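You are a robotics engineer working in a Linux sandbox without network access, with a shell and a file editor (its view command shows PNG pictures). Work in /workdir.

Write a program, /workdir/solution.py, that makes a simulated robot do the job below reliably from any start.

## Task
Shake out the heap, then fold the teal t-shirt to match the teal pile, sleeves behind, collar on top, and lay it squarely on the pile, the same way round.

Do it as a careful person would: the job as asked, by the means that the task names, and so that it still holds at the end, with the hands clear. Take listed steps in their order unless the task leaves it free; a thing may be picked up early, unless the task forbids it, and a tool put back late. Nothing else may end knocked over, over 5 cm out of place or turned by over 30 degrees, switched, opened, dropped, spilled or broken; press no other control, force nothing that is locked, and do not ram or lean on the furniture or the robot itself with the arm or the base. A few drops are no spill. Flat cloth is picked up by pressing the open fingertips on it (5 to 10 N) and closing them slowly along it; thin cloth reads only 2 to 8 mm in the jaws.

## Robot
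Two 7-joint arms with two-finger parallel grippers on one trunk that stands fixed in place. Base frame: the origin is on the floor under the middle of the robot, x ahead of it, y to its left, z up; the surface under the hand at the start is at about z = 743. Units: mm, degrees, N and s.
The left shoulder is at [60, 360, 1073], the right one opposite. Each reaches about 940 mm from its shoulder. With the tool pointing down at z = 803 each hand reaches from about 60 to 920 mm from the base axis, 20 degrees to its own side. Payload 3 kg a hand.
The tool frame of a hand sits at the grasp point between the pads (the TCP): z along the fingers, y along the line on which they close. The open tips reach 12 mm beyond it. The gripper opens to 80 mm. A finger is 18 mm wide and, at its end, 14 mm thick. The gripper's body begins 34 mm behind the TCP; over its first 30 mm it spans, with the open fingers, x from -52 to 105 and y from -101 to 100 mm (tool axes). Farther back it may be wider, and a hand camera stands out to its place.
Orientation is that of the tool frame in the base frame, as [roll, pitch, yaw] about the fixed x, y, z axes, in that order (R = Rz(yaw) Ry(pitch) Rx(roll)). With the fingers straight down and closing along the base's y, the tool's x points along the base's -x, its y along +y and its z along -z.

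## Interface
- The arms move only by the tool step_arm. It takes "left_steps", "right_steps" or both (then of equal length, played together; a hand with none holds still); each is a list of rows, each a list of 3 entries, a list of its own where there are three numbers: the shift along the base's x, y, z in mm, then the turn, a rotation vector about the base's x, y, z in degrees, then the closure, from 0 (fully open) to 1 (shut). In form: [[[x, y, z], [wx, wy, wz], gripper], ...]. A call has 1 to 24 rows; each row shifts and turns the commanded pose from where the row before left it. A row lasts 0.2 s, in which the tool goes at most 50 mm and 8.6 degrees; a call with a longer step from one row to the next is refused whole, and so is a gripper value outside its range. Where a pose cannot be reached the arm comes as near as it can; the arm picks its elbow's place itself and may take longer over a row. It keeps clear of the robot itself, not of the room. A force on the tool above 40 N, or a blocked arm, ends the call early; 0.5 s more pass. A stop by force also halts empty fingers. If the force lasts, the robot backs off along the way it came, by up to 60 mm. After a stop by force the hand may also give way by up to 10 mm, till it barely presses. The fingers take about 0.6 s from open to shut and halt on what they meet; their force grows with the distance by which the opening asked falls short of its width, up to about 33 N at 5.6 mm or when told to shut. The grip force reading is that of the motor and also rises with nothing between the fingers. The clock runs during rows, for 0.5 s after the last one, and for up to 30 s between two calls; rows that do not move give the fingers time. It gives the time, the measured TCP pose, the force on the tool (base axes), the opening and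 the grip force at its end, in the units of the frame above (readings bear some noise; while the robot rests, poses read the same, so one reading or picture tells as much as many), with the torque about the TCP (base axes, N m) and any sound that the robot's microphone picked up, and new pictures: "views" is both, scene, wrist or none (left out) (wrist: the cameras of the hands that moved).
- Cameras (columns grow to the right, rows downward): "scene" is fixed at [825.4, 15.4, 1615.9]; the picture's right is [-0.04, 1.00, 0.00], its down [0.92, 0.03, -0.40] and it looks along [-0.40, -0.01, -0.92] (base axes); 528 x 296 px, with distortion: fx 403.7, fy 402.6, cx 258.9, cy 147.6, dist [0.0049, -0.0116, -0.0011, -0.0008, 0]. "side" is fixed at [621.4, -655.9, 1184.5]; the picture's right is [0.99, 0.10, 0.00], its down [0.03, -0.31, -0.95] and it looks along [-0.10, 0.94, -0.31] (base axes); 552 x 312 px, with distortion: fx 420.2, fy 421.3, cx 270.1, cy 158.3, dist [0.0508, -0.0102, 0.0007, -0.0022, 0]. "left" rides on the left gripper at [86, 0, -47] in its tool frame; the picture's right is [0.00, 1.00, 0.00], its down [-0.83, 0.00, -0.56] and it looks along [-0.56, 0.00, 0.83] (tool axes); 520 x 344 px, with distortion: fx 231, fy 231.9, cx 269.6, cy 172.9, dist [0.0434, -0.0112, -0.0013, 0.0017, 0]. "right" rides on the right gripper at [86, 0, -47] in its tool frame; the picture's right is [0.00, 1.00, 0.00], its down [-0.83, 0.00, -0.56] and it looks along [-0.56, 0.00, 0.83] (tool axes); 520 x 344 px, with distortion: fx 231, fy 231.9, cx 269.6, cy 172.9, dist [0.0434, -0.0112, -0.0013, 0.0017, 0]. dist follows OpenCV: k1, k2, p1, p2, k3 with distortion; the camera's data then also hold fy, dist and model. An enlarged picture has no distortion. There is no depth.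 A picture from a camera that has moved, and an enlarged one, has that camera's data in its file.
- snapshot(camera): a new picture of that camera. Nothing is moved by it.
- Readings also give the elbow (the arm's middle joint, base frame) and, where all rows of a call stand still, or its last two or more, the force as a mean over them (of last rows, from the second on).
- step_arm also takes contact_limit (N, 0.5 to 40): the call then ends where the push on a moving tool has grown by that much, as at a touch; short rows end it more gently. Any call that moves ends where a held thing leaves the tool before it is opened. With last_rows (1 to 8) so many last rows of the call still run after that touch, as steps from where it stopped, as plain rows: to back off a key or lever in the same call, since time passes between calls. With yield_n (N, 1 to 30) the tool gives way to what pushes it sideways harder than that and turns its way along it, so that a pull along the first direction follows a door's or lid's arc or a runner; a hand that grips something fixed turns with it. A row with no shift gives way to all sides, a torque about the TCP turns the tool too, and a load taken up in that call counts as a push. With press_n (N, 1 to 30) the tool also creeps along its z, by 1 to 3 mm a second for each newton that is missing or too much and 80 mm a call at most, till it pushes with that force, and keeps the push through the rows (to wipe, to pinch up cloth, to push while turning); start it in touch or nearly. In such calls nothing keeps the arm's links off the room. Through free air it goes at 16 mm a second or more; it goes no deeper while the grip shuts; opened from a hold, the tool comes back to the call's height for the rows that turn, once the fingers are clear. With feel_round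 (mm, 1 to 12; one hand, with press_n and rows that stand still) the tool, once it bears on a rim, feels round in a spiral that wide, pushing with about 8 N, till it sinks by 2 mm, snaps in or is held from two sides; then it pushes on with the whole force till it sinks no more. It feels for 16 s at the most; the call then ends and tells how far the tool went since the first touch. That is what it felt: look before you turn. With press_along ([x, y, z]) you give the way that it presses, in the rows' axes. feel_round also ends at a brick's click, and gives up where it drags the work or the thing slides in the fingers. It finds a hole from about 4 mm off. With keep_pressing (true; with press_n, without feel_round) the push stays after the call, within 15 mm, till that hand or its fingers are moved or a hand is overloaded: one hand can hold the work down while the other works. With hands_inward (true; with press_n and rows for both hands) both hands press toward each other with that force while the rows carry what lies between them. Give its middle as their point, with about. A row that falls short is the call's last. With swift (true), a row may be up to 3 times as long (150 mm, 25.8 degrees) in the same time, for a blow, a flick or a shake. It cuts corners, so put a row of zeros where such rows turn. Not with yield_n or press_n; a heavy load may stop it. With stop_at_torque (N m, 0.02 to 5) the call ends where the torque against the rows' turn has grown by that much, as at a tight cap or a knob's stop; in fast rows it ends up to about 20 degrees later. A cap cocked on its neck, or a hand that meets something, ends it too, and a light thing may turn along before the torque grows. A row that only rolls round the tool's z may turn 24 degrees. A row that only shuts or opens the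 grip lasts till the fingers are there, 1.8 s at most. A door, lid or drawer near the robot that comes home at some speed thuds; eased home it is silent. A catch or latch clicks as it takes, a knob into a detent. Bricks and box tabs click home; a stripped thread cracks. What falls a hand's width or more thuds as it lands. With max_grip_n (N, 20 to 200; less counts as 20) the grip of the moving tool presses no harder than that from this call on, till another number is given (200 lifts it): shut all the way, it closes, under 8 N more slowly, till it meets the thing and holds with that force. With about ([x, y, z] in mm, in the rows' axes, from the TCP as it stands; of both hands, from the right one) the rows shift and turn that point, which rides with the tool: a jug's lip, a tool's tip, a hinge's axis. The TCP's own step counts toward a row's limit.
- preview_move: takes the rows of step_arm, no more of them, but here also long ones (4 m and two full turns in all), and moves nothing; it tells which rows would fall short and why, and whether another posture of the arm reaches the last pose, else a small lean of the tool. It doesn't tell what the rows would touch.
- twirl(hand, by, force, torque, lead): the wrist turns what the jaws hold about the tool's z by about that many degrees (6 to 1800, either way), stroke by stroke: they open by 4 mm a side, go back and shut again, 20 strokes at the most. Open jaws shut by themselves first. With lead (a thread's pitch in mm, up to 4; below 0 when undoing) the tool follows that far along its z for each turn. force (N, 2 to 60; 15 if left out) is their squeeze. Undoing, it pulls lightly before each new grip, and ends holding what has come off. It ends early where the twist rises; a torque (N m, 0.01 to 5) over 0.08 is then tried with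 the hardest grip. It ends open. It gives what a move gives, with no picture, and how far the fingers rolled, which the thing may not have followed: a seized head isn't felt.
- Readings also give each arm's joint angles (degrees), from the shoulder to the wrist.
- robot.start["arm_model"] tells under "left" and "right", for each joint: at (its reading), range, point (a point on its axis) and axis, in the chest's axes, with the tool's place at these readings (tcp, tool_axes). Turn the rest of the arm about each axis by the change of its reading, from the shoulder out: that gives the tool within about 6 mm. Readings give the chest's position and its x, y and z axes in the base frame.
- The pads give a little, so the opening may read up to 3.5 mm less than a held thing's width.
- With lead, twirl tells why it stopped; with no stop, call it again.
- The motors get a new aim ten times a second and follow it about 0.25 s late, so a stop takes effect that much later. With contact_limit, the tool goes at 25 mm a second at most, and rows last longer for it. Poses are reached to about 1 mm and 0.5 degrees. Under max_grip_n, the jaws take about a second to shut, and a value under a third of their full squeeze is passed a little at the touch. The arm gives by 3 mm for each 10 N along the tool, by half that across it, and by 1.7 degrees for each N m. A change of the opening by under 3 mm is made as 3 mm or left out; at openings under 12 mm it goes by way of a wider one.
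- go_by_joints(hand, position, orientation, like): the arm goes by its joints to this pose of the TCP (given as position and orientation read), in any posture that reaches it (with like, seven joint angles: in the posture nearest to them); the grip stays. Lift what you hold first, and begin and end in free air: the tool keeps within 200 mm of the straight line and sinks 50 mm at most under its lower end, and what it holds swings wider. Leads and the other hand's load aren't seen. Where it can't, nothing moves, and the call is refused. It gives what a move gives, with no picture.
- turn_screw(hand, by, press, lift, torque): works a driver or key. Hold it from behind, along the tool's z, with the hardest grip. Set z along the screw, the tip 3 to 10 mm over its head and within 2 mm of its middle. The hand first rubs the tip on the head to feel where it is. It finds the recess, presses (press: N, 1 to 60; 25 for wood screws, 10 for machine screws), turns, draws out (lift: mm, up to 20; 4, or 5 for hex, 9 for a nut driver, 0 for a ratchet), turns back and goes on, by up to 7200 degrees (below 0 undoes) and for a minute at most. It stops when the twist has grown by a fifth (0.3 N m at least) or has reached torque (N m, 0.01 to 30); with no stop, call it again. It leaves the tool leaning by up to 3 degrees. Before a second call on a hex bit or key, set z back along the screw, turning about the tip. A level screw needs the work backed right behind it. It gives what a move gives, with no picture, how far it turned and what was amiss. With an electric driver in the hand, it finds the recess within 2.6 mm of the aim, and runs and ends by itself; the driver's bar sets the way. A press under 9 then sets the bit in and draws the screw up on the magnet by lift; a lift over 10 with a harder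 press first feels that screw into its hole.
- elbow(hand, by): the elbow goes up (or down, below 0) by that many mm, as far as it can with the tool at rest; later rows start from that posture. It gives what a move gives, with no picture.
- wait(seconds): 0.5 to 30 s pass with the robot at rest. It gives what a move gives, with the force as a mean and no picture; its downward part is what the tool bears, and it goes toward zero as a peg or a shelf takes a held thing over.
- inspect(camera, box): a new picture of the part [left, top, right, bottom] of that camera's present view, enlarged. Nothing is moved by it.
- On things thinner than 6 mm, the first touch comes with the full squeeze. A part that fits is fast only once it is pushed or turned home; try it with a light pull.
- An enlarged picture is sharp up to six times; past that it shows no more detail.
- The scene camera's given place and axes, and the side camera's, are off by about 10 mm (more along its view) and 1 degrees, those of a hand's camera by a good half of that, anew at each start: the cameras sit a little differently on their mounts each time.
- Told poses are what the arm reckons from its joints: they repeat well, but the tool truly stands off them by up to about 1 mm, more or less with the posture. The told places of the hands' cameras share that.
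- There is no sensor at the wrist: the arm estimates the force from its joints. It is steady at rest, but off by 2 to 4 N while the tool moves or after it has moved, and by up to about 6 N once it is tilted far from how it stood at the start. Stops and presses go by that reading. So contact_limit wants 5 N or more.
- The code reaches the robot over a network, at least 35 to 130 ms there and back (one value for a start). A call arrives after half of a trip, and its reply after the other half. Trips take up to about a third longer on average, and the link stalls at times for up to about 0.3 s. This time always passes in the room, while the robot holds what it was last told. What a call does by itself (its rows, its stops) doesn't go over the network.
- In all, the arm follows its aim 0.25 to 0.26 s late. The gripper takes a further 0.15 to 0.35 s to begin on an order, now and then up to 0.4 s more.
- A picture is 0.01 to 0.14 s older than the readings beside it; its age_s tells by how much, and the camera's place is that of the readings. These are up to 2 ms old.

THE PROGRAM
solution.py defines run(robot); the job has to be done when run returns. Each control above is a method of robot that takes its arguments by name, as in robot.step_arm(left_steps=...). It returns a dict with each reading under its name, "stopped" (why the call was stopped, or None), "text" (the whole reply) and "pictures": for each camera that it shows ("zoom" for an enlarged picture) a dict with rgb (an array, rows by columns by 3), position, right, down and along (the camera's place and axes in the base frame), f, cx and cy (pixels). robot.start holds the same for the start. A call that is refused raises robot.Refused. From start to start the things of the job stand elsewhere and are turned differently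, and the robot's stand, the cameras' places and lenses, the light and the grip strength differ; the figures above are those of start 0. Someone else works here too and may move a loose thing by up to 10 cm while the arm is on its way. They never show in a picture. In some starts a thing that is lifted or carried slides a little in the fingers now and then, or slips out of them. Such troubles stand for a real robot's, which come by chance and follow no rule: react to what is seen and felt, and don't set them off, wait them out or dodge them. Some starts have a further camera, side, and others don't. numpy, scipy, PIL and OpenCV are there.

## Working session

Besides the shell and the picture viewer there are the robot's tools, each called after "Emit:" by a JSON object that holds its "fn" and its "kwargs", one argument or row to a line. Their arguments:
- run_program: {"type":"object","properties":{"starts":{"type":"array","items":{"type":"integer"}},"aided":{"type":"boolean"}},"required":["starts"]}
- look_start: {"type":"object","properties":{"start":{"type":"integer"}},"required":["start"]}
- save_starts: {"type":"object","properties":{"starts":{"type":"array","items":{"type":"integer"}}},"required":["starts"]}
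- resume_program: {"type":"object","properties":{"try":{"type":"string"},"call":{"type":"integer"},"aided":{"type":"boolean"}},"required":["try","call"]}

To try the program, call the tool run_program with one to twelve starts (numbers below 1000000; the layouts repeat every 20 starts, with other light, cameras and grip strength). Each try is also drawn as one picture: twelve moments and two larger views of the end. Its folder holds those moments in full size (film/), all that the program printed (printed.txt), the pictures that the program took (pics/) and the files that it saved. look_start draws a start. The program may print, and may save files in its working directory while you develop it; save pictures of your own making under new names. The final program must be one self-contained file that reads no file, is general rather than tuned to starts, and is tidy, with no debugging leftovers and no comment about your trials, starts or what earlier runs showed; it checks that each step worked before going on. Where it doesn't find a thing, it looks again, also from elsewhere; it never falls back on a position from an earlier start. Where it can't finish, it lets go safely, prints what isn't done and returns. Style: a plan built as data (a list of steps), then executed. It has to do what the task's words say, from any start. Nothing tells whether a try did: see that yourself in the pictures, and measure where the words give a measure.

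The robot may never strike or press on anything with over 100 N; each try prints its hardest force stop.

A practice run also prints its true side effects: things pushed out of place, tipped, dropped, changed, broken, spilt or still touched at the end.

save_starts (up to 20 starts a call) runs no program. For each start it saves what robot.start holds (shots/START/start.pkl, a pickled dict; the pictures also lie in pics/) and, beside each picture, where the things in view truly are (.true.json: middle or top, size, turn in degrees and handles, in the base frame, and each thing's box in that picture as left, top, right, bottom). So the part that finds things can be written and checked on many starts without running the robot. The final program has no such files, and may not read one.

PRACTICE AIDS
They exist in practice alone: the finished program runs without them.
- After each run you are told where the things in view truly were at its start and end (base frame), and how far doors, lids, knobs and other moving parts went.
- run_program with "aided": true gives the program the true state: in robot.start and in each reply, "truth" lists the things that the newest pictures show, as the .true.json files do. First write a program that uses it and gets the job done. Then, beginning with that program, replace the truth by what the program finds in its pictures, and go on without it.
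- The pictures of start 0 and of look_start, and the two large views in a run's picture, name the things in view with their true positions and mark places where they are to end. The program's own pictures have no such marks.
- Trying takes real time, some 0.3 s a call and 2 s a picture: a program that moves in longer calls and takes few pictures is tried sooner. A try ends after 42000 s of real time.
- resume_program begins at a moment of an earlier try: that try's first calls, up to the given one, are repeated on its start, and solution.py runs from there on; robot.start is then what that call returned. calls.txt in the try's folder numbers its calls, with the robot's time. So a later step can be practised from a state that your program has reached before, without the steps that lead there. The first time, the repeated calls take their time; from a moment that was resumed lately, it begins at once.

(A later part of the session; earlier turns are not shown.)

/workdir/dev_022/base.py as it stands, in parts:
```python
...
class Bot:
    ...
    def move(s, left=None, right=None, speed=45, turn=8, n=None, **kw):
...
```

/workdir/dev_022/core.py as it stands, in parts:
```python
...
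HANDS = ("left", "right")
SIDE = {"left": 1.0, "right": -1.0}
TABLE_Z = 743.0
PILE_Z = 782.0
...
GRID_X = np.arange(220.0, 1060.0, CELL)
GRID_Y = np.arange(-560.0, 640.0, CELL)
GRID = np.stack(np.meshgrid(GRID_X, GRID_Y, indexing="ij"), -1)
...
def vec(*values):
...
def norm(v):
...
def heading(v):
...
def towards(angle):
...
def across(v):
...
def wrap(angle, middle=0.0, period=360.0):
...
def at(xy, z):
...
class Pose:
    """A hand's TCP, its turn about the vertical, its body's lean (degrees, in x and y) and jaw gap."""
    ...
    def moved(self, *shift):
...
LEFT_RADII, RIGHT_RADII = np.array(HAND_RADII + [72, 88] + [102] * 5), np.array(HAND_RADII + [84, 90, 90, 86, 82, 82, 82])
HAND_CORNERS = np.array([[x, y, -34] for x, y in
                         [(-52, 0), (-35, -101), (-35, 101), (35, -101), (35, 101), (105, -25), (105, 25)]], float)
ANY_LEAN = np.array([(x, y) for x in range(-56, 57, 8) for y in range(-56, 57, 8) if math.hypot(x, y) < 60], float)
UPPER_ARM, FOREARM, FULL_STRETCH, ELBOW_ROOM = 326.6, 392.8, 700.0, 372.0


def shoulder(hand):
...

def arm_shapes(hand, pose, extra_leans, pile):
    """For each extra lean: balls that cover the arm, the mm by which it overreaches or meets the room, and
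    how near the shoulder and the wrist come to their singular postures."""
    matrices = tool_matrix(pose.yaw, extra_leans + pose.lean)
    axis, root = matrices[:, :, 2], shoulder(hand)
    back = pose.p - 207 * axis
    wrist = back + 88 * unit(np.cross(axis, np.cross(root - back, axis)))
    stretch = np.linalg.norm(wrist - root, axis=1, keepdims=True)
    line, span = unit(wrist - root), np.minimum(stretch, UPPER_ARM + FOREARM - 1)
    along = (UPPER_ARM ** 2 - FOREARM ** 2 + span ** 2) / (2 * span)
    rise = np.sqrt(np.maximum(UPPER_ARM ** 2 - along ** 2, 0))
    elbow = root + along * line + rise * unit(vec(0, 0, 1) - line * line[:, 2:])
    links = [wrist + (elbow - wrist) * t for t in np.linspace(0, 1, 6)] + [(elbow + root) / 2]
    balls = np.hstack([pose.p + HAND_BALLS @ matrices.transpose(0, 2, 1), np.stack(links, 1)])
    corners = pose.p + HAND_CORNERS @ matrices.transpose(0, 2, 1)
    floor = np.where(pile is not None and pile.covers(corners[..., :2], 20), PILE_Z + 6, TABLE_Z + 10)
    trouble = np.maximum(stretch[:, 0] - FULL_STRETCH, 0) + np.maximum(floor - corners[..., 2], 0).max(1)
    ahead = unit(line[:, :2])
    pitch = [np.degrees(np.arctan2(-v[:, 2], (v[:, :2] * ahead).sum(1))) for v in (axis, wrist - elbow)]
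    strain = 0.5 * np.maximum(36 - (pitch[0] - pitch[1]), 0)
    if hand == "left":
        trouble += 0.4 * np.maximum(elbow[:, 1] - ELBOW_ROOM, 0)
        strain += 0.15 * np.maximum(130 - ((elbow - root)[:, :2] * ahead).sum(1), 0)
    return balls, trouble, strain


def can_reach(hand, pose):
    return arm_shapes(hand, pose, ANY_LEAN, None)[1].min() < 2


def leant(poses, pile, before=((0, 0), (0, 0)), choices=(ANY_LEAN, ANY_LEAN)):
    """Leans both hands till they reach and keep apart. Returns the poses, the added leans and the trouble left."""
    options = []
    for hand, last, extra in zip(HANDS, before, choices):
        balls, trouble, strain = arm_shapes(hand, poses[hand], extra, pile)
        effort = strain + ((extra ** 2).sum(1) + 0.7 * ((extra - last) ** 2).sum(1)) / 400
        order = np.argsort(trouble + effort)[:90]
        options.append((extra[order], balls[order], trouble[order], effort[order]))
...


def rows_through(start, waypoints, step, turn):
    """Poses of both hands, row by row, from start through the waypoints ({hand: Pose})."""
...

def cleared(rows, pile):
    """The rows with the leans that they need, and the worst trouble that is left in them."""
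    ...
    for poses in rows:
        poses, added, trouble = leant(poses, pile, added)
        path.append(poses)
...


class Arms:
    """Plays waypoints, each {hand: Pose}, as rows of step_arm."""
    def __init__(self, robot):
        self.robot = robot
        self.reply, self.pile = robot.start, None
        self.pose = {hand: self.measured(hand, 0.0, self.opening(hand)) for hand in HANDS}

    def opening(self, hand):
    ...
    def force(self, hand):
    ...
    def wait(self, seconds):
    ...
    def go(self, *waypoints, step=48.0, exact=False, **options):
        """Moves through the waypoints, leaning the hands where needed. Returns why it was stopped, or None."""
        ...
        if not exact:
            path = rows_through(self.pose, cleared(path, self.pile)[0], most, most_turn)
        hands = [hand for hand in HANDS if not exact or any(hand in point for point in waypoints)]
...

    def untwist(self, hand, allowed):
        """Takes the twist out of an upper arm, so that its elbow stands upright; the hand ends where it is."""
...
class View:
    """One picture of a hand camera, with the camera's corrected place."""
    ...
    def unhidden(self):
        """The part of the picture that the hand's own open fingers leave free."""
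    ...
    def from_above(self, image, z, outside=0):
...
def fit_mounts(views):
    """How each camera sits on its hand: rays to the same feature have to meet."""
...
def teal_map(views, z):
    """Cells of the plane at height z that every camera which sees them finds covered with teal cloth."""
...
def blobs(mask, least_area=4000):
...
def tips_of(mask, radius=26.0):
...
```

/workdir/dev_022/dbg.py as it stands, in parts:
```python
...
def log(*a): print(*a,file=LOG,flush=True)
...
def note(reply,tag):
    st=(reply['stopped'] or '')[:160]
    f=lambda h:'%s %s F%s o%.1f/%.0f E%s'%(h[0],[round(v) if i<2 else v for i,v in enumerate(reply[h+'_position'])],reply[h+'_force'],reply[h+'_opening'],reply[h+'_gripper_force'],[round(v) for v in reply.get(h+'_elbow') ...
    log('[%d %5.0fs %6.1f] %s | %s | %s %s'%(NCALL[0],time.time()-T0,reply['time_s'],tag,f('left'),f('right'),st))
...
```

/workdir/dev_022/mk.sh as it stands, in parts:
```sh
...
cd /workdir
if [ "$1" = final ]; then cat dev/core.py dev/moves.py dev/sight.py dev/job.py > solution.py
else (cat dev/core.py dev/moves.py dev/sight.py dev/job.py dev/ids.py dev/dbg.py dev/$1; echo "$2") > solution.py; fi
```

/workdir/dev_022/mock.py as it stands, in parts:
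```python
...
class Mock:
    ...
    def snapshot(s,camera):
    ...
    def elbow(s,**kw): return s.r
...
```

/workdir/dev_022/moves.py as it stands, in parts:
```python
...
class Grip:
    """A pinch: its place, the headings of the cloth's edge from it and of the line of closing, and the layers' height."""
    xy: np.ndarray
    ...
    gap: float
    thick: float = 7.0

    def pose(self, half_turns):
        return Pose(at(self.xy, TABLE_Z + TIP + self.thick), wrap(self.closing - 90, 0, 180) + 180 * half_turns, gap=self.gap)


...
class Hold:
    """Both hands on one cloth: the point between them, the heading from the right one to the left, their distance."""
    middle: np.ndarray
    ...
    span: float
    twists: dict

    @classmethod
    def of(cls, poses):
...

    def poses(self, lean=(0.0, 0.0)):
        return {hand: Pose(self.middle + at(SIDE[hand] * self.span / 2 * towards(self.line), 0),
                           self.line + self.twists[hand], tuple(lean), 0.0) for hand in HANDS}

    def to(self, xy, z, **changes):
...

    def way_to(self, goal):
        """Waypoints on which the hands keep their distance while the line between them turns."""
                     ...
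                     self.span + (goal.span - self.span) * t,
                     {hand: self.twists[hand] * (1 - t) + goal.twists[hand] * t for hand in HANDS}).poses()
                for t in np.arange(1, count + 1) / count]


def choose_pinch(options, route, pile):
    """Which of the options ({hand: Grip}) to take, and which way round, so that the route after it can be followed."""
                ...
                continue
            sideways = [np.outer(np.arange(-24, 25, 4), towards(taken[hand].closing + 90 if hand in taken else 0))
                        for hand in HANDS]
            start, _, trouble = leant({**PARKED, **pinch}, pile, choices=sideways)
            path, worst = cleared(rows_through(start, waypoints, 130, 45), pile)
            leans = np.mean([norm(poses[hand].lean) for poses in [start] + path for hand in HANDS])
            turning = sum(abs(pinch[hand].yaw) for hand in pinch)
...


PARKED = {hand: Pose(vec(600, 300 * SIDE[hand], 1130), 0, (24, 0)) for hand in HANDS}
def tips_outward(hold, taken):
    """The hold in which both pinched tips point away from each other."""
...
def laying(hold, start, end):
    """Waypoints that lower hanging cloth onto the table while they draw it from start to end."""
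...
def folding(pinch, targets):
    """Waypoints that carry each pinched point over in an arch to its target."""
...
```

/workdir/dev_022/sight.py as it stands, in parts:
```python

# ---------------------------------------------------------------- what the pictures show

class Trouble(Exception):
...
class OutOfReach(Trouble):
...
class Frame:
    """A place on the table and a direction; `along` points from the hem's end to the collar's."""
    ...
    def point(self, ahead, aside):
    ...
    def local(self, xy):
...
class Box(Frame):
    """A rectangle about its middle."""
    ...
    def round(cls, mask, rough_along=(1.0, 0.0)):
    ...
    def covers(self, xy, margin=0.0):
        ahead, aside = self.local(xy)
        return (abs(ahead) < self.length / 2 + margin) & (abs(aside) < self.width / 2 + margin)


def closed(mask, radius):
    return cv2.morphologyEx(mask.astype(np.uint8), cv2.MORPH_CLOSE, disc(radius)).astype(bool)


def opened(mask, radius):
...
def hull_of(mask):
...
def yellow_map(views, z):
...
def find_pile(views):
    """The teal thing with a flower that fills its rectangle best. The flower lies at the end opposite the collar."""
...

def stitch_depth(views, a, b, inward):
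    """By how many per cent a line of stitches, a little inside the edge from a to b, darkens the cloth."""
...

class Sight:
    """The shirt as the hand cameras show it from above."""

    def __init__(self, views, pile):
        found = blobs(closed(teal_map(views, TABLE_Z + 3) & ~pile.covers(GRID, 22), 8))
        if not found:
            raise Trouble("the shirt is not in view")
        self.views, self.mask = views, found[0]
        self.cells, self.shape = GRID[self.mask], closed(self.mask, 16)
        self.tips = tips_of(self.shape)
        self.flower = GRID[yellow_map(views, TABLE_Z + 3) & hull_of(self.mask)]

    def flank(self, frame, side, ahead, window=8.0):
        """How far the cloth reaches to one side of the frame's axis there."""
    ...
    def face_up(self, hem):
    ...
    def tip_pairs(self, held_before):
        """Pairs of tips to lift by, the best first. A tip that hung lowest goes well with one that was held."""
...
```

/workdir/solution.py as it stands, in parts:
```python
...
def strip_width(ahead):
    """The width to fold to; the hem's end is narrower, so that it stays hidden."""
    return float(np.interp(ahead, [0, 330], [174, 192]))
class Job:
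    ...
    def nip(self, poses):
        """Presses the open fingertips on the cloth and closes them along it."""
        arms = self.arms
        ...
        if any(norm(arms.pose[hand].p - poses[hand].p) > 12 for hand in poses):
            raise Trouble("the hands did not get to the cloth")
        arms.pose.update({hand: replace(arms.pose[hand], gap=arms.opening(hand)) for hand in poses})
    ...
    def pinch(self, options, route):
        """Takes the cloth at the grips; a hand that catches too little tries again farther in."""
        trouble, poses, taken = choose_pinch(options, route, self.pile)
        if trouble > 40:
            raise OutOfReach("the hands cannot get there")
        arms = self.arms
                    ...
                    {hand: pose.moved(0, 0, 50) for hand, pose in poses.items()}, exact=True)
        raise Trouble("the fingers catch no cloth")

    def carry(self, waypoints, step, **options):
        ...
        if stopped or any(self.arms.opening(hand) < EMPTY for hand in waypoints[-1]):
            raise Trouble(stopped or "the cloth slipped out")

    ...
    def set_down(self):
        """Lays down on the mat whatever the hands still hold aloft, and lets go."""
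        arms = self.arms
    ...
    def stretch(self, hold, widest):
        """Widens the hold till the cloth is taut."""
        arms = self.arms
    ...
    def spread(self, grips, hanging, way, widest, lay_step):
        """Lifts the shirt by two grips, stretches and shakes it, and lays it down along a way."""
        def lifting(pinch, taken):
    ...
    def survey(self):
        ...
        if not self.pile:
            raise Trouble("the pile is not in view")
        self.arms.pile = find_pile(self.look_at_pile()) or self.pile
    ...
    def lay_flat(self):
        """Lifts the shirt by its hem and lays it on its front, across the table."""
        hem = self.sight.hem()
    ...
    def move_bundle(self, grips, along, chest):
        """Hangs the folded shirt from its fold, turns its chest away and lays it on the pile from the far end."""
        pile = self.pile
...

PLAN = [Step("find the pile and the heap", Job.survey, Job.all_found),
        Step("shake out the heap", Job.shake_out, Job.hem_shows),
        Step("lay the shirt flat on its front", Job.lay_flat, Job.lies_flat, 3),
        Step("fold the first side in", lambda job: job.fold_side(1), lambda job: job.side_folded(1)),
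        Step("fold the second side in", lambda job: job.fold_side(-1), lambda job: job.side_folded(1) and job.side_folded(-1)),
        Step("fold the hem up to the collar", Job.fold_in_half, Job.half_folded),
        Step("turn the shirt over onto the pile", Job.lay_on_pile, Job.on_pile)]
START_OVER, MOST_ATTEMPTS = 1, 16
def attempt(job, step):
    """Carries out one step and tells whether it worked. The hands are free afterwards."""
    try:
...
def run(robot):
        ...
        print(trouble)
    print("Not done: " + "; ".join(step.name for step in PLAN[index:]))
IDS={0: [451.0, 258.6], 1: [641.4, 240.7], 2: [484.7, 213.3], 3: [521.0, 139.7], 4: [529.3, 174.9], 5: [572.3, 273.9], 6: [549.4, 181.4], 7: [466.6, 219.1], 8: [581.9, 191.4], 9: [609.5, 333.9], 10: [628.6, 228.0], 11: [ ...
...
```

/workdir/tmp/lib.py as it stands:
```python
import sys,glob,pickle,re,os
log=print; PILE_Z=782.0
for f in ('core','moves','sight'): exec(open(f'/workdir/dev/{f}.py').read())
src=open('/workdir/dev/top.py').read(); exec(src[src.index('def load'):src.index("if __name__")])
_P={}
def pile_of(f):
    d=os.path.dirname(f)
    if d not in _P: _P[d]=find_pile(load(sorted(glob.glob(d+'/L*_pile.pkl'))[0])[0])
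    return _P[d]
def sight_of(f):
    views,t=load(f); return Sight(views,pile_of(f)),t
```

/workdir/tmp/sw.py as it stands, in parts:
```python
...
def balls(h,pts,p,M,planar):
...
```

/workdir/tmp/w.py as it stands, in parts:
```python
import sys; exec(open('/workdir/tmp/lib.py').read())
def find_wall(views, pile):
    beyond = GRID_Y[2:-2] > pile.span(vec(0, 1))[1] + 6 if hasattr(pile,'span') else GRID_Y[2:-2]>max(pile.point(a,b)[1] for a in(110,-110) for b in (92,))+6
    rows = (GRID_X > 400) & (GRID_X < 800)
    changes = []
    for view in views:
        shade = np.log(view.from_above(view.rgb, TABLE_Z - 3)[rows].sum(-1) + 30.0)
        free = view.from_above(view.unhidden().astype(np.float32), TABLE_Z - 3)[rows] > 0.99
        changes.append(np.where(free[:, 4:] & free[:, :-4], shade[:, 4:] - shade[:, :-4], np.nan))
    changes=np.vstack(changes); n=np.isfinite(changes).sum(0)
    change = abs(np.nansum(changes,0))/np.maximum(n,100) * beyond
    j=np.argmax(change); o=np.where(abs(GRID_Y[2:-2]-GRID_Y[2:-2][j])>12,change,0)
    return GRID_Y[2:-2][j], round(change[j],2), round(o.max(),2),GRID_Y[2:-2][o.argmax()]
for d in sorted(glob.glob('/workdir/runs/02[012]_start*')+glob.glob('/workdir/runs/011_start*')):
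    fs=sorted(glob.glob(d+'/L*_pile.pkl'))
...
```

```bash
cd /workdir; python3 tmp/s1.py 022 0,1,3,6,14,16,4,2,5,10 2>&1 | cut -c1-150; python3 tmp/en.py 022 0,1,6,14,4,2,5 0
```

```text
== 0 88
  flat + [166, 161, 162, 215, 182] - [160, 161, 161, 202, 178] ends 0 400 | -7,-151 3,163 309,195 311,-193 398,9
  s1 + [83, 87, 90, 88, 86] - [150, 153, 157, 204, 170] ends -11 408 | -13,-139 -5,34 314,30 306,-193 399,6
  s2 + [79, 85, 88, 88, 86] - [88, 87, 91, 92, 98] ends -15 408 | -16,-50 -7,26 313,34 302,-24 400,6
  half + [1, 1, 94, 95, 94] - [1, 1, 86, 86, 82] ends 182 399 | 396,-42 394,35 272,41 263,-6 364,21
== 1 89
  flat + [166, 162, 161, 199, 184] - [162, 161, 161, 203, 186] ends -5 417 | -11,-158 13,158 293,179 337,-195 403,7
  s1 + [90, 92, 93, 95, 92] - [152, 153, 157, 203, 178] ends -14 413 | -17,-148 -5,34 292,37 334,-193 401,12
  s2 + [82, 86, 89, 89, 88] - [102, 99, 97, 93, 92] ends -20 411 | -21,-57 -6,22 292,37 320,-7 400,6
  half + [1, 1, 95, 95, 86] - [1, 1, 91, 87, 82] ends 177 393 | 352,-36 394,65 252,43 278,-1 356,14
== 3 89
  flat + [164, 162, 162, 189, 188] - [162, 162, 162, 198, 186] ends -3 424 | 0,-156 -1,162 302,173 345,-193 411,8
  s1 + [84, 90, 94, 92, 90] - [152, 154, 156, 198, 180] ends -15 422 | -6,-144 -5,38 300,40 340,-192 408,11
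  s2 + [82, 86, 90, 88, 84] - [88, 88, 90, 92, 92] ends -15 422 | -11,-40 -6,32 298,36 336,-32 408,5
  half + [1, 1, 96, 90, 86] - [1, 1, 86, 86, 86] ends 184 396 | 394,-27 395,28 269,43 299,-26 368,12
== 6 90
  flat + [162, 160, 162, 205, 205] - [158, 160, 161, 205, 189] ends -4 428 | -4,-157 -2,160 332,174 347,-201 423,8
  s1 + [86, 92, 92, 89, 85] - [150, 152, 157, 205, 185] ends -10 426 | -8,-147 0,37 317,15 343,-202 420,13
  s2 + [82, 90, 90, 87, 83] - [86, 86, 93, 95, 103] ends -10 424 | -6,-53 -2,32 314,17 347,-26 417,10
  half + [1, 1, 104, 109, 99] - [1, 1, 89, 83, 87] ends 172 398 | 378,-47 389,38 257,36 297,-1 359,40
== 14 92
  flat + [157, 160, 158, 198, 196] - [158, 159, 160, 204, 190] ends -4 420 | -4,-157 -2,155 312,211 328,-170 412,8
  s1 + [87, 92, 92, 95, 94] - [156, 159, 158, 203, 190] ends -11 422 | -7,-154 6,31 316,-5 328,-170 411,9
  s2 + [81, 88, 90, 94, 94] - [80, 81, 84, 86, 84] ends -12 420 | -6,-51 2,24 314,-5 323,-30 411,6
  half + [1, 1, 92, 97, 82] - [1, 1, 84, 88, 82] ends 184 397 | 386,-8 392,35 265,-3 274,-31 364,7
== 16 89
  flat + [155, 156, 158, 189, 188] - [155, 156, 157, 185, 213] ends 1 436 | 0,-151 3,146 333,170 361,-198 423,11
  s1 + [87, 92, 92, 91, 88] - [151, 154, 153, 183, 211] ends -3 432 | -2,-147 5,42 328,28 359,-197 420,14
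  s2 + [79, 84, 86, 85, 84] - [85, 88, 93, 93, 97] ends -5 432 | 3,-37 2,32 324,25 360,-41 419,6
  half + [1, 1, 89, 89, 84] - [1, 1, 93, 91, 83] ends 177 393 | 376,-10 391,14 267,28 307,-30 362,17
== 4 -94
  flat + [158, 160, 161, 205, 197] - [162, 159, 160, 218, 202] ends -9 420 | 10,-149 1,150 320,212 337,-223 413,14
  s1 + [91, 93, 92, 93, 89] - [160, 158, 159, 218, 202] ends -9 421 | -1,-153 2,55 319,-3 334,-222 415,13
  s2 + [77, 83, 85, 85, 83] - [80, 86, 96, 99, 105] ends -9 423 | 6,-40 0,40 312,-11 330,-24 414,3
  half + [1, 1, 1, 82, 82] - [1, 1, 1, 108, 108] ends 219 429 | 417,-12 410,32 308,-10 336,-20 408,6
== 2 -90
  flat + [160, 161, 157, 184, 191] - [160, 159, 157, 194, 171] ends 3 416 | -11,-141 7,147 320,170 328,-173 409,0
  s1 + [84, 97, 93, 90, 89] - [152, 155, 155, 194, 171] ends -1 419 | -14,-132 5,46 341,50 328,-173 410,0
  s2 + [80, 95, 93, 90, 89] - [80, 91, 99, 104, 105] ends -3 419 | -10,-44 3,44 341,50 321,-1 408,-2
  half + [1, 1, 1, 90, 85] - [1, 1, 1, 108, 109] ends 229 442 | 439,-19 432,54 331,46 317,-2 400,-3
== 5 90
  flat + [162, 160, 159, 193, 194] - [160, 160, 159, 193, 200] ends 7 433 | 0,-153 -1,157 328,148 335,-181 419,0
  s1 + [92, 96, 97, 95, 92] - [150, 152, 155, 195, 194] ends -5 429 | -7,-143 14,57 336,54 330,-182 417,4
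  s2 + [86, 90, 91, 89, 84] - [82, 86, 91, 91, 94] ends -11 429 | -9,-24 15,51 337,48 341,-58 415,-4
  half + [1, 1, 101, 97, 96] - [1, 1, 85, 83, 84] ends 191 407 | 403,-35 398,39 285,60 304,-42 367,12
== 10 -88
  flat + [167, 156, 155, 191, 207] - [157, 157, 154, 227, 174] ends -3 411 | -12,-144 10,165 351,192 301,-212 403,8
  s1 + [89, 90, 89, 87, 84] - [149, 152, 152, 229, 172] ends -9 415 | -12,-135 0,29 341,11 301,-212 404,8
  s2 + [81, 84, 85, 85, 83] - [81, 91, 98, 97, 98] ends -12 413 | -11,-52 -2,19 339,8 293,-29 403,6
  half + [1, 1, 1, 85, 87] - [1, 1, 1, 109, 108] ends 227 450 | 452,-70 410,4 339,7 295,-33 398,4
0 [('H1', -24, 112, 745), ('H2', 38, -34, 790), ('S1', -38, -42, 795), ('S2', -26, 29, 798), ('N', 47, -16, 783)] 838.0
1 [('H1', 58, 111, 755), ('H2', 92, -72, 792), ('S1', -21, -35, 792), ('S2', -5, 36, 804), ('N', 73, 3, 787)] 824.0
6 [('H1', 9, 121, 742), ('H2', 74, -24, 793), ('S1', -45, -24, 802), ('S2', 15, 26, 799), ('N', 65, -30, 798)] 821.0
14 [('H1', 51, 111, 748), ('H2', 76, -44, 791), ('S1', 1, 17, 799), ('S2', 1, 79, 806), ('N', 81, -2, 783)] 822.0
4 [('H1', 38, 80, 790), ('H2', 26, -41, 786), ('S1', -33, 4, 789), ('S2', -3, 19, 793), ('N', 62, 2, 783)] 822.0
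2 [('H1', 59, 52, 789), ('H2', 43, -44, 783), ('S1', -13, -42, 814), ('S2', -33, 3, 805), ('N', 45, 12, 785)] 833.0
5 [('H1', 76, 87, 788), ('H2', 75, -57, 791), ('S1', -11, -58, 798), ('S2', 5, 68, 793), ('N', 69, 4, 785)] 817.0
```

View /workdir/v/t.png

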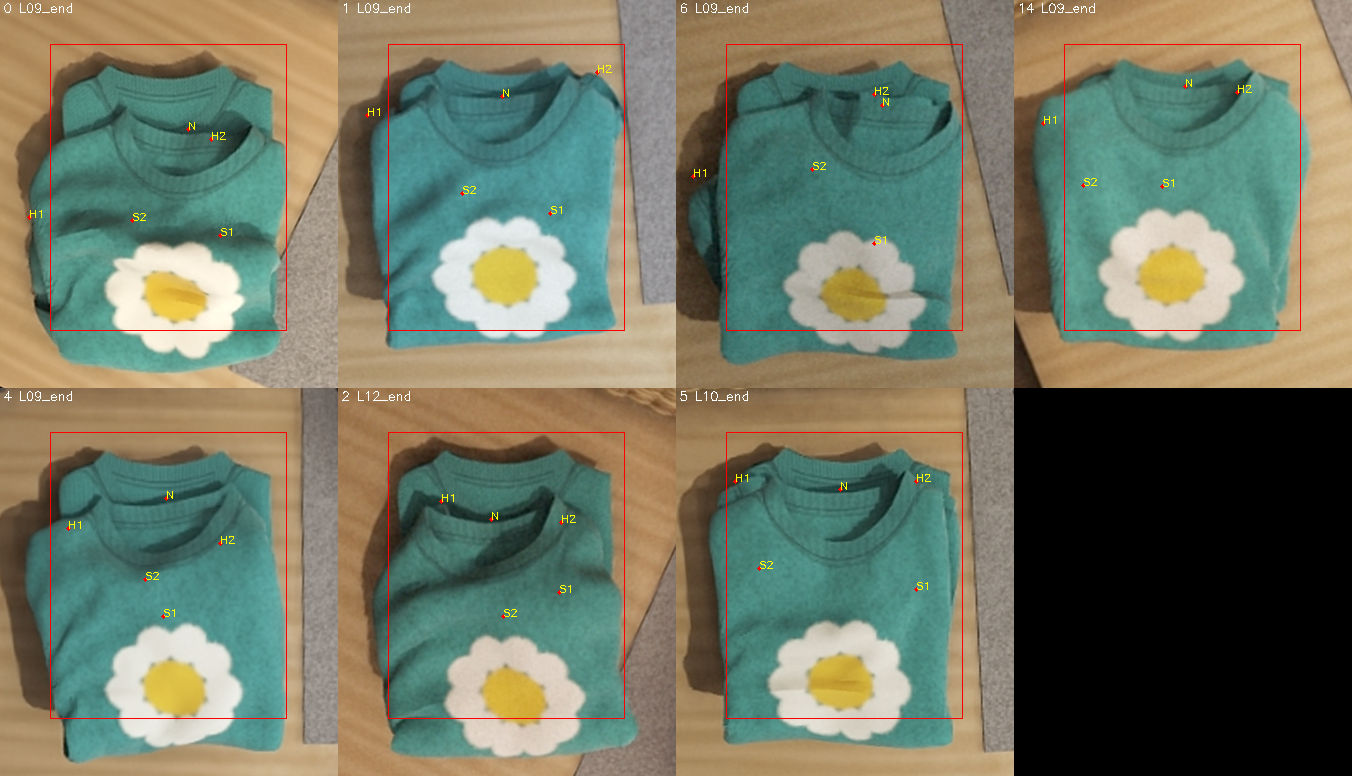

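```bash
cd /workdir; python3 - <<'E'
import re
def sub(f,pairs):
    s=open(f).read()
    for a,b in pairs:
        assert s.count(a)==1,(f,a,s.count(a)); s=s.replace(a,b)
    open(f,'w').write(s)
sub('dev/core.py',[
('''HAND_CORNERS = np.array([[x, y, -34] for x, y in
                         [(-52, 0), (-35, -101), (-35, 101), (35, -101), (35, 101), (105, -25), (105, 25)]], float)
''','''HAND_CORNERS = np.array([[-52, 0, -34]] + [[x, side * y, z] for side in (1, -1) for x, y, z in
                                           [(-35, 101, -34), (35, 101, -34), (105, 25, -34), (105, 25, -70)]], float)
'''),
('''UPPER_ARM, FOREARM, FULL_STRETCH, ELBOW_ROOM = 326.6, 392.8, 700.0, 372.0

''','''UPPER_ARM, FOREARM, FULL_STRETCH = 326.6, 392.8, 700.0


@dataclass(frozen=True)
class Room:
    """What the arms keep clear of besides the table: the pile, and the wall at this y on the left."""
    pile: object = None
    wall: float = math.inf

'''),
('def arm_shapes(hand, pose, extra_leans, pile):','def arm_shapes(hand, pose, extra_leans, room):'),
('np.where(pile is not None and pile.covers(','np.where(room.pile is not None and room.pile.covers('),
('''        trouble += 0.4 * np.maximum(elbow[:, 1] - ELBOW_ROOM, 0)
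''','''        farthest = np.maximum(corners[..., 1].max(1) + 11, (balls[:, 6:10, 1] + LEFT_RADII[6:10]).max(1))
        trouble += np.maximum(farthest - room.wall, 0) + 0.4 * np.maximum(elbow[:, 1] - min(room.wall - 140, 400), 0)
'''),
('ANY_LEAN, None)','ANY_LEAN, Room())'),
('def leant(poses, pile,','def leant(poses, room,'),
('arm_shapes(hand, poses[hand], extra, pile)','arm_shapes(hand, poses[hand], extra, room)'),
('def cleared(rows, pile):','def cleared(rows, room):'),
('leant(poses, pile, added)','leant(poses, room, added)'),
('self.reply, self.pile = robot.start, None','self.reply, self.room = robot.start, Room()'),
('cleared(path, self.pile)','cleared(path, self.room)'),
])
sub('dev/moves.py',[
('''    """A pinch: its place, the headings of the cloth's edge from it and of the line of closing, and the layers' height."""''',
 '''    """A pinch: its place, the headings of the cloth's edge from it and of the line of closing, the jaws' gap,
    the height of the layers, and how far the hand may lean sideways."""'''),
('''    thick: float = 7.0
''','''    thick: float = 7.0
    most_lean: float = 24.0
'''),
('''    """Both hands on one cloth: the point between them, the heading from the right one to the left, their distance."""''',
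 '''    """Both hands on one cloth: the point between them, the heading from the right one to the left, their distance,
    their turns against that heading, and how far they lean apart."""'''),
('''    twists: dict
''','''    twists: dict
    splay: float = 0.0
'''),
('''    def poses(self, lean=(0.0, 0.0)):
        return {hand: Pose(self.middle + at(SIDE[hand] * self.span / 2 * towards(self.line), 0),
                           self.line + self.twists[hand], tuple(lean), 0.0) for hand in HANDS}
''','''    def poses(self):
        outward = {hand: SIDE[hand] * towards(self.line) for hand in HANDS}
        return {hand: Pose(self.middle + at(outward[hand] * self.span / 2, 0), self.line + self.twists[hand],
                           tuple(outward[hand] * self.splay), 0.0) for hand in HANDS}
'''),
('''{hand: self.twists[hand] * (1 - t) + goal.twists[hand] * t for hand in HANDS}).poses()''',
 '''{hand: self.twists[hand] * (1 - t) + goal.twists[hand] * t for hand in HANDS}, goal.splay).poses()'''),
('def choose_pinch(options, route, pile):','def choose_pinch(options, route, room):'),
('''            sideways = [np.outer(np.arange(-24, 25, 4), towards(taken[hand].closing + 90 if hand in taken else 0))
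                        for hand in HANDS]
            start, _, trouble = leant({**PARKED, **pinch}, pile, choices=sideways)
            path, worst = cleared(rows_through(start, waypoints, 130, 45), pile)
''','''            sideways = [np.outer(np.linspace(-1, 1, 13) * taken[hand].most_lean, towards(taken[hand].closing + 90))
                        if hand in taken else ANY_LEAN for hand in HANDS]
            start, _, trouble = leant({**PARKED, **pinch}, room, choices=sideways)
            path, worst = cleared(rows_through(start, waypoints, 130, 45), room)
'''),
])
sub('dev/sight.py',[
('''        return (abs(ahead) < self.length / 2 + margin) & (abs(aside) < self.width / 2 + margin)
''','''        return (abs(ahead) < self.length / 2 + margin) & (abs(aside) < self.width / 2 + margin)

    def extent_in_y(self):
        half = (abs(self.along[1]) * self.length + abs(self.along[0]) * self.width) / 2
        return self.origin[1] - half, self.origin[1] + half
'''),
('''def stitch_depth(''','''def find_wall(views, pile):
    """The y at which the table meets the wall: the sharpest change of brightness beyond the pile."""
    rows, changes, corner = abs(GRID_X - pile.origin[0]) < 200, [], pile.extent_in_y()[1]
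    for view in views:
        shade = np.log(view.from_above(view.rgb, TABLE_Z - 3)[rows].sum(-1) + 30.0)
        free = view.from_above(view.unhidden().astype(np.float32), TABLE_Z - 3)[rows] > 0.99
        changes.append(np.where(free[:, 4:] & free[:, :-4], shade[:, 4:] - shade[:, :-4], np.nan))
    changes, places = np.vstack(changes), GRID_Y[2:-2]
    change = abs(np.nansum(changes, 0)) / np.maximum(np.isfinite(changes).sum(0), 100) * (places > corner + 6)
    return float(places[np.argmax(change)]) if change.max() > 0.55 else corner + 60


def stitch_depth('''),
('''    def __init__(self, views, pile):
        found = blobs(closed(teal_map(views, TABLE_Z + 3) & ~pile.covers(GRID, 22), 8))
        if not found:
            raise Trouble("the shirt is not in view")
        self.views, self.mask = views, found[0]
        self.cells, self.shape = GRID[self.mask], closed(self.mask, 16)
        self.tips = tips_of(self.shape)
        self.flower = GRID[yellow_map(views, TABLE_Z + 3) & hull_of(self.mask)]
''','''    def __init__(self, views, mask, pile):
        self.views, self.mask = views, mask
        self.cells, self.shape = GRID[mask], closed(mask, 16)
        self.tips = [tip for tip in tips_of(self.shape) if not pile.covers(tip.xy, 40)]
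        self.flower = GRID[yellow_map(views, TABLE_Z + 3) & hull_of(mask)]

    @classmethod
    def of(cls, views, pile):
        """The shirt, unless all but a little of it lies on the pile or out of view."""
        found = blobs(closed(teal_map(views, TABLE_Z + 3) & ~pile.covers(GRID, 22), 8), 12000)
        return cls(views, found[0], pile) if found and opened(found[0], 30).any() else None

    def innermost(self):
        return GRID[np.unravel_index(np.argmax(ndimage.distance_transform_edt(self.mask)), self.mask.shape)]
'''),
])
E
cat > dev/job.py <<'E'


# ---------------------------------------------------------------- the job

SURVEY = [{"left": Pose(vec(590, 150, 1190), 0, (20, 0)), "right": Pose(vec(590, -290, 1190), 0, (20, 0))},
          {"left": Pose(vec(600, 300, 1060), -75, (0, -28)), "right": Pose(vec(600, -280, 1060), 75, (0, 28))},
          {"left": Pose(vec(520, 200, 1020), -20, (-15, 5)), "right": Pose(vec(520, -200, 1020), 20, (-15, -5))}]
LOOKS = [{"left": Pose(vec(570, 60, 1170), 0, (28, 0)), "right": Pose(vec(570, -240, 1170), 0, (28, 0))},
         {"left": Pose(vec(700, 60, 1120), 0, (16, 0)), "right": Pose(vec(700, -240, 1120), 0, (16, 0))}]
SHAKE_AT, DRAW_FROM, DRAW_TO = vec(570, -70), vec(790, -100), vec(365, -100)
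EMPTY, FIRM = 0.8, 1.95
FOLDED_LENGTH = 243
FOLD_INSET, FOLD_GAP, LEFT_ASIDE, RIGHT_ASIDE, SPLAY, LEFT_LEAN = 14, 46, 58, 75, 12, 16
HANG, LEAD, END_AT, END_Z = 228, 92, -85, 32


def strip_width(ahead):
    """The width to fold to; the hem's end is narrower, so that it stays hidden."""
    return float(np.interp(ahead, [0, 330], [163, 180]))


class Job:
    def __init__(self, robot):
        self.robot, self.arms = robot, Arms(robot)
        self.mounts = {hand: np.zeros(6) for hand in HANDS}
        self.sight = self.spine = self.bare_pile = None
        self.held_at = []

    @property
    def pile(self):
        return self.arms.room.pile

    # -------- looking

    def views_from(self, *places):
        views = []
        for poses in places:
            self.arms.go(poses, step=100, swift=True)
            for hand in HANDS if poses is LOOKS[0] else ():
                self.arms.untwist(hand, 20)
            views += [View(self.robot.snapshot(camera=hand)["pictures"][hand], hand, self.mounts[hand]) for hand in poses]
        return views

    def follow_pile(self, views, least_shift):
        """Takes the pile's place anew from these views, if they show it whole and by itself."""
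        old, new = self.pile, find_pile(views)
        if (new and least_shift <= norm(new.origin - old.origin) < 160 and new.along @ old.along > 0.7
                and max(abs(new.length - old.length), abs(new.width - old.width)) < 22):
            self.arms.room = replace(self.arms.room, pile=new)

    def look(self):
        views = self.views_from(*LOOKS)
        self.follow_pile(views, 20)
        self.sight = Sight.of(views, self.pile)

    def look_at_pile(self):
        x, y = self.pile.origin
        self.arms.go({"left": Pose(vec(x + 45, min(y, self.arms.room.wall - 125), 1040), 0, (28, 0)),
                      "right": PARKED["right"]}, step=100, swift=True)
        return self.views_from({"left": self.arms.pose["left"]})

    # -------- handling cloth

    def nip(self, poses):
        """Presses the open fingertips on the cloth and closes them along it."""
        arms = self.arms
        arms.go({hand: pose.moved(0, 0, 20) for hand, pose in poses.items()}, poses, exact=True)
        if any(norm((arms.pose[hand].p - poses[hand].p)[:2]) > 12 for hand in poses):
            raise Trouble("the hands did not get to the cloth")
        arms.pose.update({hand: replace(arms.pose[hand], gap=arms.opening(hand)) for hand in poses})
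        for _ in range(5):
            arms.go(*[{hand: arms.pose[hand] for hand in poses}] * 5, exact=True, press_n=7)
            if min(arms.force(hand)[2] for hand in poses) > 4.5:
                break
        shut = {hand: replace(arms.pose[hand], gap=0.0) for hand in poses}
        arms.go({hand: pose.moved(1.2, 0, 0) for hand, pose in shut.items()}, shut, exact=True, max_grip_n=20)
        for _ in range(5):
            before = {hand: arms.opening(hand) for hand in poses}
            arms.wait(0.5)
            if all(arms.reply[hand + "_gripper_force"] > 12 or before[hand] - arms.opening(hand) < 0.2 for hand in poses):
                break

    def pinch(self, options, route):
        """Takes the cloth at the grips; a hand that catches too little tries again farther in."""
        arms = self.arms
        trouble, poses, taken = choose_pinch(options, route, arms.room)
        if trouble > 40:
            raise OutOfReach("the hands cannot get there")
        arms.go({**PARKED, **{hand: replace(pose, p=at(pose.p, 960)) for hand, pose in poses.items()}}, step=100, swift=True)
        for hand in poses:
            arms.untwist(hand, 30)
        for enough in (FIRM, FIRM, EMPTY):
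            self.nip(poses)
            poses = {hand: pose.moved(*(-6 * towards(taken[hand].out)), 0) for hand, pose in poses.items()
                     if arms.opening(hand) < enough}
            if not poses:
                return {hand: arms.pose[hand] for hand in taken}, taken
            arms.go({hand: replace(arms.pose[hand].moved(0, 0, 8), gap=pose.gap) for hand, pose in poses.items()},
                    {hand: pose.moved(0, 0, 50) for hand, pose in poses.items()}, exact=True)
        raise Trouble("the fingers catch no cloth")

    def carry(self, waypoints, step):
        stopped = self.arms.go(*waypoints, step=step, swift=True, max_grip_n=200)
        if stopped or any(self.arms.opening(hand) < EMPTY for hand in waypoints[-1]):
            raise Trouble(stopped or "the cloth slipped out")

    def let_go(self, gap=32.0, back=(0.0, 0.0)):
        arms = self.arms
        free = {hand: replace(pose, gap=gap) for hand, pose in arms.pose.items() if pose.gap < 1}
        if free:
            self.held_at = [pose.p[:2] for pose in free.values()]
            arms.go(free, {hand: pose.moved(*back, 35) for hand, pose in free.items()}, exact=True, max_grip_n=20)
        low = {hand: replace(pose, p=at(pose.p, 920)) for hand, pose in arms.pose.items() if pose.p[2] < 900}
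        if low:
            arms.go(low, step=70, swift=True)

    def set_down(self):
        """Lays down on the mat whatever the hands still hold aloft, and lets go."""
        arms = self.arms
        if any(pose.gap < 1 and arms.opening(hand) > EMPTY and pose.p[2] > 860 for hand, pose in arms.pose.items()):
            hold = Hold.of(arms.pose)
            high = hold.to(DRAW_FROM, 1185, line=90.0, span=min(hold.span, 300))
            arms.go(hold.to(hold.middle, 1185).poses(), *hold.to(hold.middle, 1185).way_to(high),
                    *laying(high, DRAW_FROM, DRAW_TO), step=110, swift=True)
        self.let_go()
        self.held_at = []

    def fetch(self):
        """Brings the shirt back onto the mat with one hand, from the pile or from where two hands don't reach it."""
        xy, thick = (self.sight.innermost(), 45) if self.sight else (self.pile.origin, PILE_Z - TABLE_Z + 30)
        hand = "left" if xy[1] > -60 else "right"

        def route(pinch, taken):
            way = [at(xy, 900), at(np.clip(xy, (450, -300), (680, 300)), 1230), at(SHAKE_AT + (130, 0), 1200),
                   at(SHAKE_AT - (70, 0), TABLE_Z + 60)]
            return [{hand: Pose(p, pinch[hand].yaw, gap=0.0)} for p in way]

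        bearing = heading(xy - shoulder(hand)[:2])
        self.carry(route(*self.pinch([{hand: Grip(xy, bearing, bearing + 90, 50, thick)}], route)), 90)
        self.let_go()
        self.look()

    def stretch(self, hold, widest):
        """Widens the hold till the cloth is taut."""
        arms = self.arms
        while hold.span < widest - 5:
            wider = replace(hold, span=min(hold.span + 120, widest)).poses()
            stopped = arms.go({hand: replace(arms.pose[hand], p=wider[hand].p) for hand in HANDS},
                              step=10, exact=True, contact_limit=6)
            span, hold = hold.span, replace(hold, span=Hold.of(arms.pose).span)
            if min(arms.opening(hand) for hand in HANDS) < EMPTY:
                raise Trouble("the cloth slipped out")
            if stopped or hold.span < span + 3 or (arms.force("right") - arms.force("left"))[:2] @ towards(hold.line) > 7:
                break
        return replace(hold, span=hold.span - 10)

    def spread(self, grips, hanging, way, widest, lay_step):
        """Lifts the shirt by two grips, stretches and shakes it, and lays it down along a way."""
        def lifting(pinch, taken):
            low = Hold.of(pinch)
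            low = low.to(low.middle, TABLE_Z + 90)
            high = hanging(low, taken).to(SHAKE_AT, 1200)
            return high, [low.poses()] + low.way_to(high)

        def route(pinch, taken):
            high, lift = lifting(pinch, taken)
            return lift + laying(replace(high, span=max(high.span, 0.75 * widest)), *way(pinch))

        pinch, taken = self.pinch([dict(zip(HANDS, pair)) for pair in (grips, grips[::-1])], route)
        high, lift = lifting(pinch, taken)
        self.carry(lift, 110)
        high = self.stretch(high, widest)
        up, down = high.to(SHAKE_AT, 1250).poses(), high.to(SHAKE_AT, 1150).poses()
        lay = laying(high, *way(pinch))
        self.carry([up, down, down, up, up, down, down, up], 110)
        self.carry(lay[:1], 90)
        self.carry(lay[1:], lay_step)
        self.let_go()

    def spread_any(self, choices, *how):
        for grips in choices:
            try:
                self.spread(grips, *how)
                return self.look()
            except OutOfReach:
                continue
        self.fetch()

    def fold(self, moves, left_first):
        """Carries two grips over to their targets."""
        grips, targets = (dict(zip(HANDS, part)) for part in zip(*sorted(moves, key=lambda move: -move[0].xy @ left_first)))
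        pinch, _ = self.pinch([grips], lambda pinch, taken: folding(pinch, targets))
        self.carry(folding(pinch, targets), 60)
        self.let_go()
        self.look()

    # -------- the steps

    def survey(self):
        views = self.views_from(*SURVEY)
        self.mounts = fit_mounts(views)
        pile = find_pile(views) or find_pile(self.views_from(*LOOKS, PARKED))
        if not pile:
            raise Trouble("the pile is not in view")
        self.arms.room = Room(pile, find_wall(views, pile))
        near = self.look_at_pile()
        self.follow_pile(near, 0)
        self.arms.room = Room(self.pile, find_wall(views + near, self.pile))
        self.sight = Sight.of(views, self.pile) or Sight.of(self.views_from(*LOOKS), self.pile)

    def shake_out(self):
        def hanging(low, taken):
            return replace(tips_outward(low, taken), line=90.0, span=low.span + 30)

        pairs = self.sight.tip_pairs(self.held_at) if self.sight else []
        choices = [[Grip(tip.xy - 22 * tip.out, heading(tip.out), heading(tip.out) + 90, 42) for tip in pair] for pair in pairs]
        self.spread_any(choices, hanging, lambda pinch: (DRAW_FROM, DRAW_TO), 600, 80)

    def lay_flat(self):
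        """Lifts the shirt by its hem and lays it on its front, across the table."""
        hem = self.sight.hem()
        out = heading(-hem.along)
        front = out + 180 * self.sight.face_up(hem)
        pile_edge = self.pile.extent_in_y()[0] - 4

        def hanging(low, taken):
            return replace(low, line=0.0, span=low.span - 10)

        def way(pinch):
            facing = towards(front - Hold.of(pinch).line)[1]
            end = vec(495, np.clip(pile_edge - 425, -280, -262) if facing < 0 else min(pile_edge - 65, 105))
            return end - (0, 430 * np.sign(facing)), end

        choices = [[Grip(self.sight.corner(hem, side, 18, 12), out - 20 * side, out, 36) for side in (1, -1)],
                   [Grip(self.sight.corner(hem, side, 15, 18), out - 45 * side, out + 90, 32) for side in (1, -1)]]
        self.spread_any(choices, hanging, way, 320, 130)

    def fold_side(self, side):
        sight, spine = self.sight, self.spine
        sleeve, out = sight.sleeve(spine, side), heading(side * across(spine.along))
        grips = [Grip(sight.corner(spine, side, 22, 18), out, out, 30), Grip(sleeve.xy - 20 * sleeve.out, out, out, 30)]
        targets = []
        for grip, height in zip(grips, (24, 30)):
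            ahead, aside = spine.local(grip.xy)
            crease = strip_width(ahead) / 2 + (4 if side == 1 else 0)
            targets.append(at(spine.point(ahead, 2 * side * crease - aside), TABLE_Z + height))
        self.fold(zip(grips, targets), vec(0, 1))

    def fold_in_half(self):
        sight, spine = self.sight, self.spine
        out = heading(-spine.along)
        grips = [Grip(sight.corner(spine, side, 18, 9), out, out, 40, 10) for side in (1, -1)]
        aheads, asides = spine.local(np.array([grip.xy for grip in grips]))
        collar = max(sight.end(spine, 1, 0, 70), (sight.end(spine, 1, 75) + sight.end(spine, 1, -75)) / 2 + 12)
        middle = (sight.flank(spine, 1, 280, 60) - sight.flank(spine, -1, 280, 60)) / 2
        targets = [at(spine.point(2 * (collar - FOLDED_LENGTH) - ahead, middle / 2 + aside), TABLE_Z + 40)
                   for ahead, aside in zip(aheads, asides - asides.mean())]
        self.fold(zip(grips, targets), vec(-1, 0))

    def bundle(self):
        return Box.round(opened(self.sight.mask, 20), self.spine.along)

    def lay_on_pile(self):
        """Hangs the folded shirt from its fold, turns its chest away and lays it on the pile from the far end."""
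        self.follow_pile(self.look_at_pile(), 0)
        self.bare_pile = self.look_at_pile()[0]
        sight, bundle, pile = self.sight, self.bundle(), self.pile
        fold = Frame(bundle.point(sight.end(bundle, -1, 0, 40), 0), bundle.along)
        flanks = {hand: sight.flank(fold, -SIDE[hand], 35, 15) for hand in HANDS}
        centre, half = (flanks["left"] - flanks["right"]) / 2, sum(flanks.values()) / 2
        by_wall = self.arms.room.wall - 120 - max(pile.point(ahead, 0)[1] for ahead in (LEAD, END_AT))
        asides = {"left": np.clip(by_wall, 38, min(LEFT_ASIDE, half - 12)), "right": -min(RIGHT_ASIDE, half - 12)}
        edges = np.array([sight.end(fold, -1, -centre - asides[hand]) for hand in HANDS])
        edges = np.clip(edges.mean(), edges - 4, edges + 4)
        out = heading(-bundle.along)
        grips = {hand: Grip(fold.point(edge + FOLD_INSET, -centre - asides[hand]), out, out, FOLD_GAP, 14, lean)
                 for hand, edge, lean in zip(HANDS, edges, (LEFT_LEAN, 30))}
        middle, top = sum(asides.values()) / 2, PILE_Z + HANG

        def stages(pinch, taken):
            low = replace(Hold.of(pinch), splay=SPLAY)
            start, line = low.middle, wrap(low.line + heading(pile.along) - out, 90)
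            lift = [low.to(start[:2] + ahead * bundle.along, z)
                    for ahead, z in ((10, start[2] + 45), (50, start[2] + 200), (50, top + 20))]
            turned = low.to(vec(590, start[1]), top + 45, line=line)
            lead = next((ahead for ahead in range(LEAD, 0, -4)
                         if can_reach("right", turned.to(pile.point(ahead, middle), top).poses()["right"])), 0)
            end = min(END_AT, lead - 165)
            lay = [turned.to(pile.point(ahead, middle), z).poses() for ahead, z in
                   ((lead, top + 45), (lead, top), (end + 22, PILE_Z + END_Z + 20), (end, PILE_Z + END_Z))]
            return [hold.poses() for hold in lift] + lift[-1].way_to(turned), lay[:1], lay[1:]

        lift, travel, lay = stages(*self.pinch([grips], lambda pinch, taken: sum(stages(pinch, taken), [])))
        self.carry(lift, 55)
        self.carry(travel, 55)
        self.carry(lay, 40)
        self.let_go(24, -12 * pile.along)
        self.sight = None

    # -------- the checks

    def all_found(self):
        return bool(self.pile and self.sight)

    def hem_shows(self):
        return bool(self.sight and self.sight.hem())

    def lies_flat(self):
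        sight = self.sight
        hem = sight and sight.hem()
        if not hem or len(sight.flower) > 20 or abs(hem.along[1]) < 0.9:
            return False
        self.spine = sight.spine(hem)
        return all(self.side_spread(side) and 345 < sight.end(self.spine, 1, 97 * side) < 430 for side in (1, -1))

    def side_spread(self, side):
        return (min(self.sight.flank(self.spine, side, ahead) for ahead in (60, 130, 200)) > 138
                and self.sight.flank(self.spine, side, 310, 80) > 174)

    def side_folded(self, side):
        return all(abs(self.sight.flank(self.spine, side, ahead, 20) - strip_width(ahead) / 2) < (19 if ahead < 240 else 26)
                   for ahead in range(30, 360, 40))

    def one_side_in(self):
        return bool(self.sight) and self.side_folded(1) and self.side_spread(-1)

    def both_sides_in(self):
        return bool(self.sight) and self.side_folded(1) and self.side_folded(-1)

    def half_folded(self):
        return bool(self.sight) and 205 < self.bundle().length < 260 and 160 < self.bundle().width < 210

    def on_pile(self):
        return True


@dataclass(frozen=True)
class Step:
    name: str
    act: callable
    check: callable
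    tries: int = 2


PLAN = [Step("find the pile and the heap", Job.survey, Job.all_found, 3),
        Step("shake out the heap", Job.shake_out, Job.hem_shows, 10),
        Step("lay the shirt flat on its front", Job.lay_flat, Job.lies_flat, 3),
        Step("fold the first side in", lambda job: job.fold_side(1), Job.one_side_in),
        Step("fold the second side in", lambda job: job.fold_side(-1), Job.both_sides_in),
        Step("fold the hem up to the collar", Job.fold_in_half, Job.half_folded),
        Step("turn the shirt over onto the pile", Job.lay_on_pile, Job.on_pile)]
START_OVER, MOST_ATTEMPTS = 1, 48


def attempt(job, step):
    """Carries out one step and tells whether it worked. The hands are free afterwards."""
    try:
        step.act(job)
        return step.check(job)
    except (Trouble, job.robot.Refused) as trouble:
        print("%s: %s" % (step.name, trouble))
        job.set_down()
        if job.pile:
            job.look()
        return False


def next_index(job, index, failures):
    """After a failure: the same step again while its start still holds, else a fresh start; None to give up."""
    if index <= START_OVER:
        return index if failures < PLAN[index].tries else None
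    if failures < PLAN[index].tries and PLAN[index - 1].check(job):
        return index
    return START_OVER + (index > START_OVER + 1 and PLAN[START_OVER].check(job))


def run(robot):
    job, index, failures = Job(robot), 0, 0
    try:
        for _ in range(MOST_ATTEMPTS):
            if attempt(job, PLAN[index]):
                index, failures = index + 1, 0
                if index == len(PLAN):
                    return
            else:
                following = next_index(job, index, failures + 1)
                if following is None:
                    break
                index, failures = following, (failures + 1) * (following == index)
    except (Trouble, robot.Refused) as trouble:
        print(trouble)
    print("Not done: " + "; ".join(step.name for step in PLAN[index:]))
E
```

```text
(no output)
```

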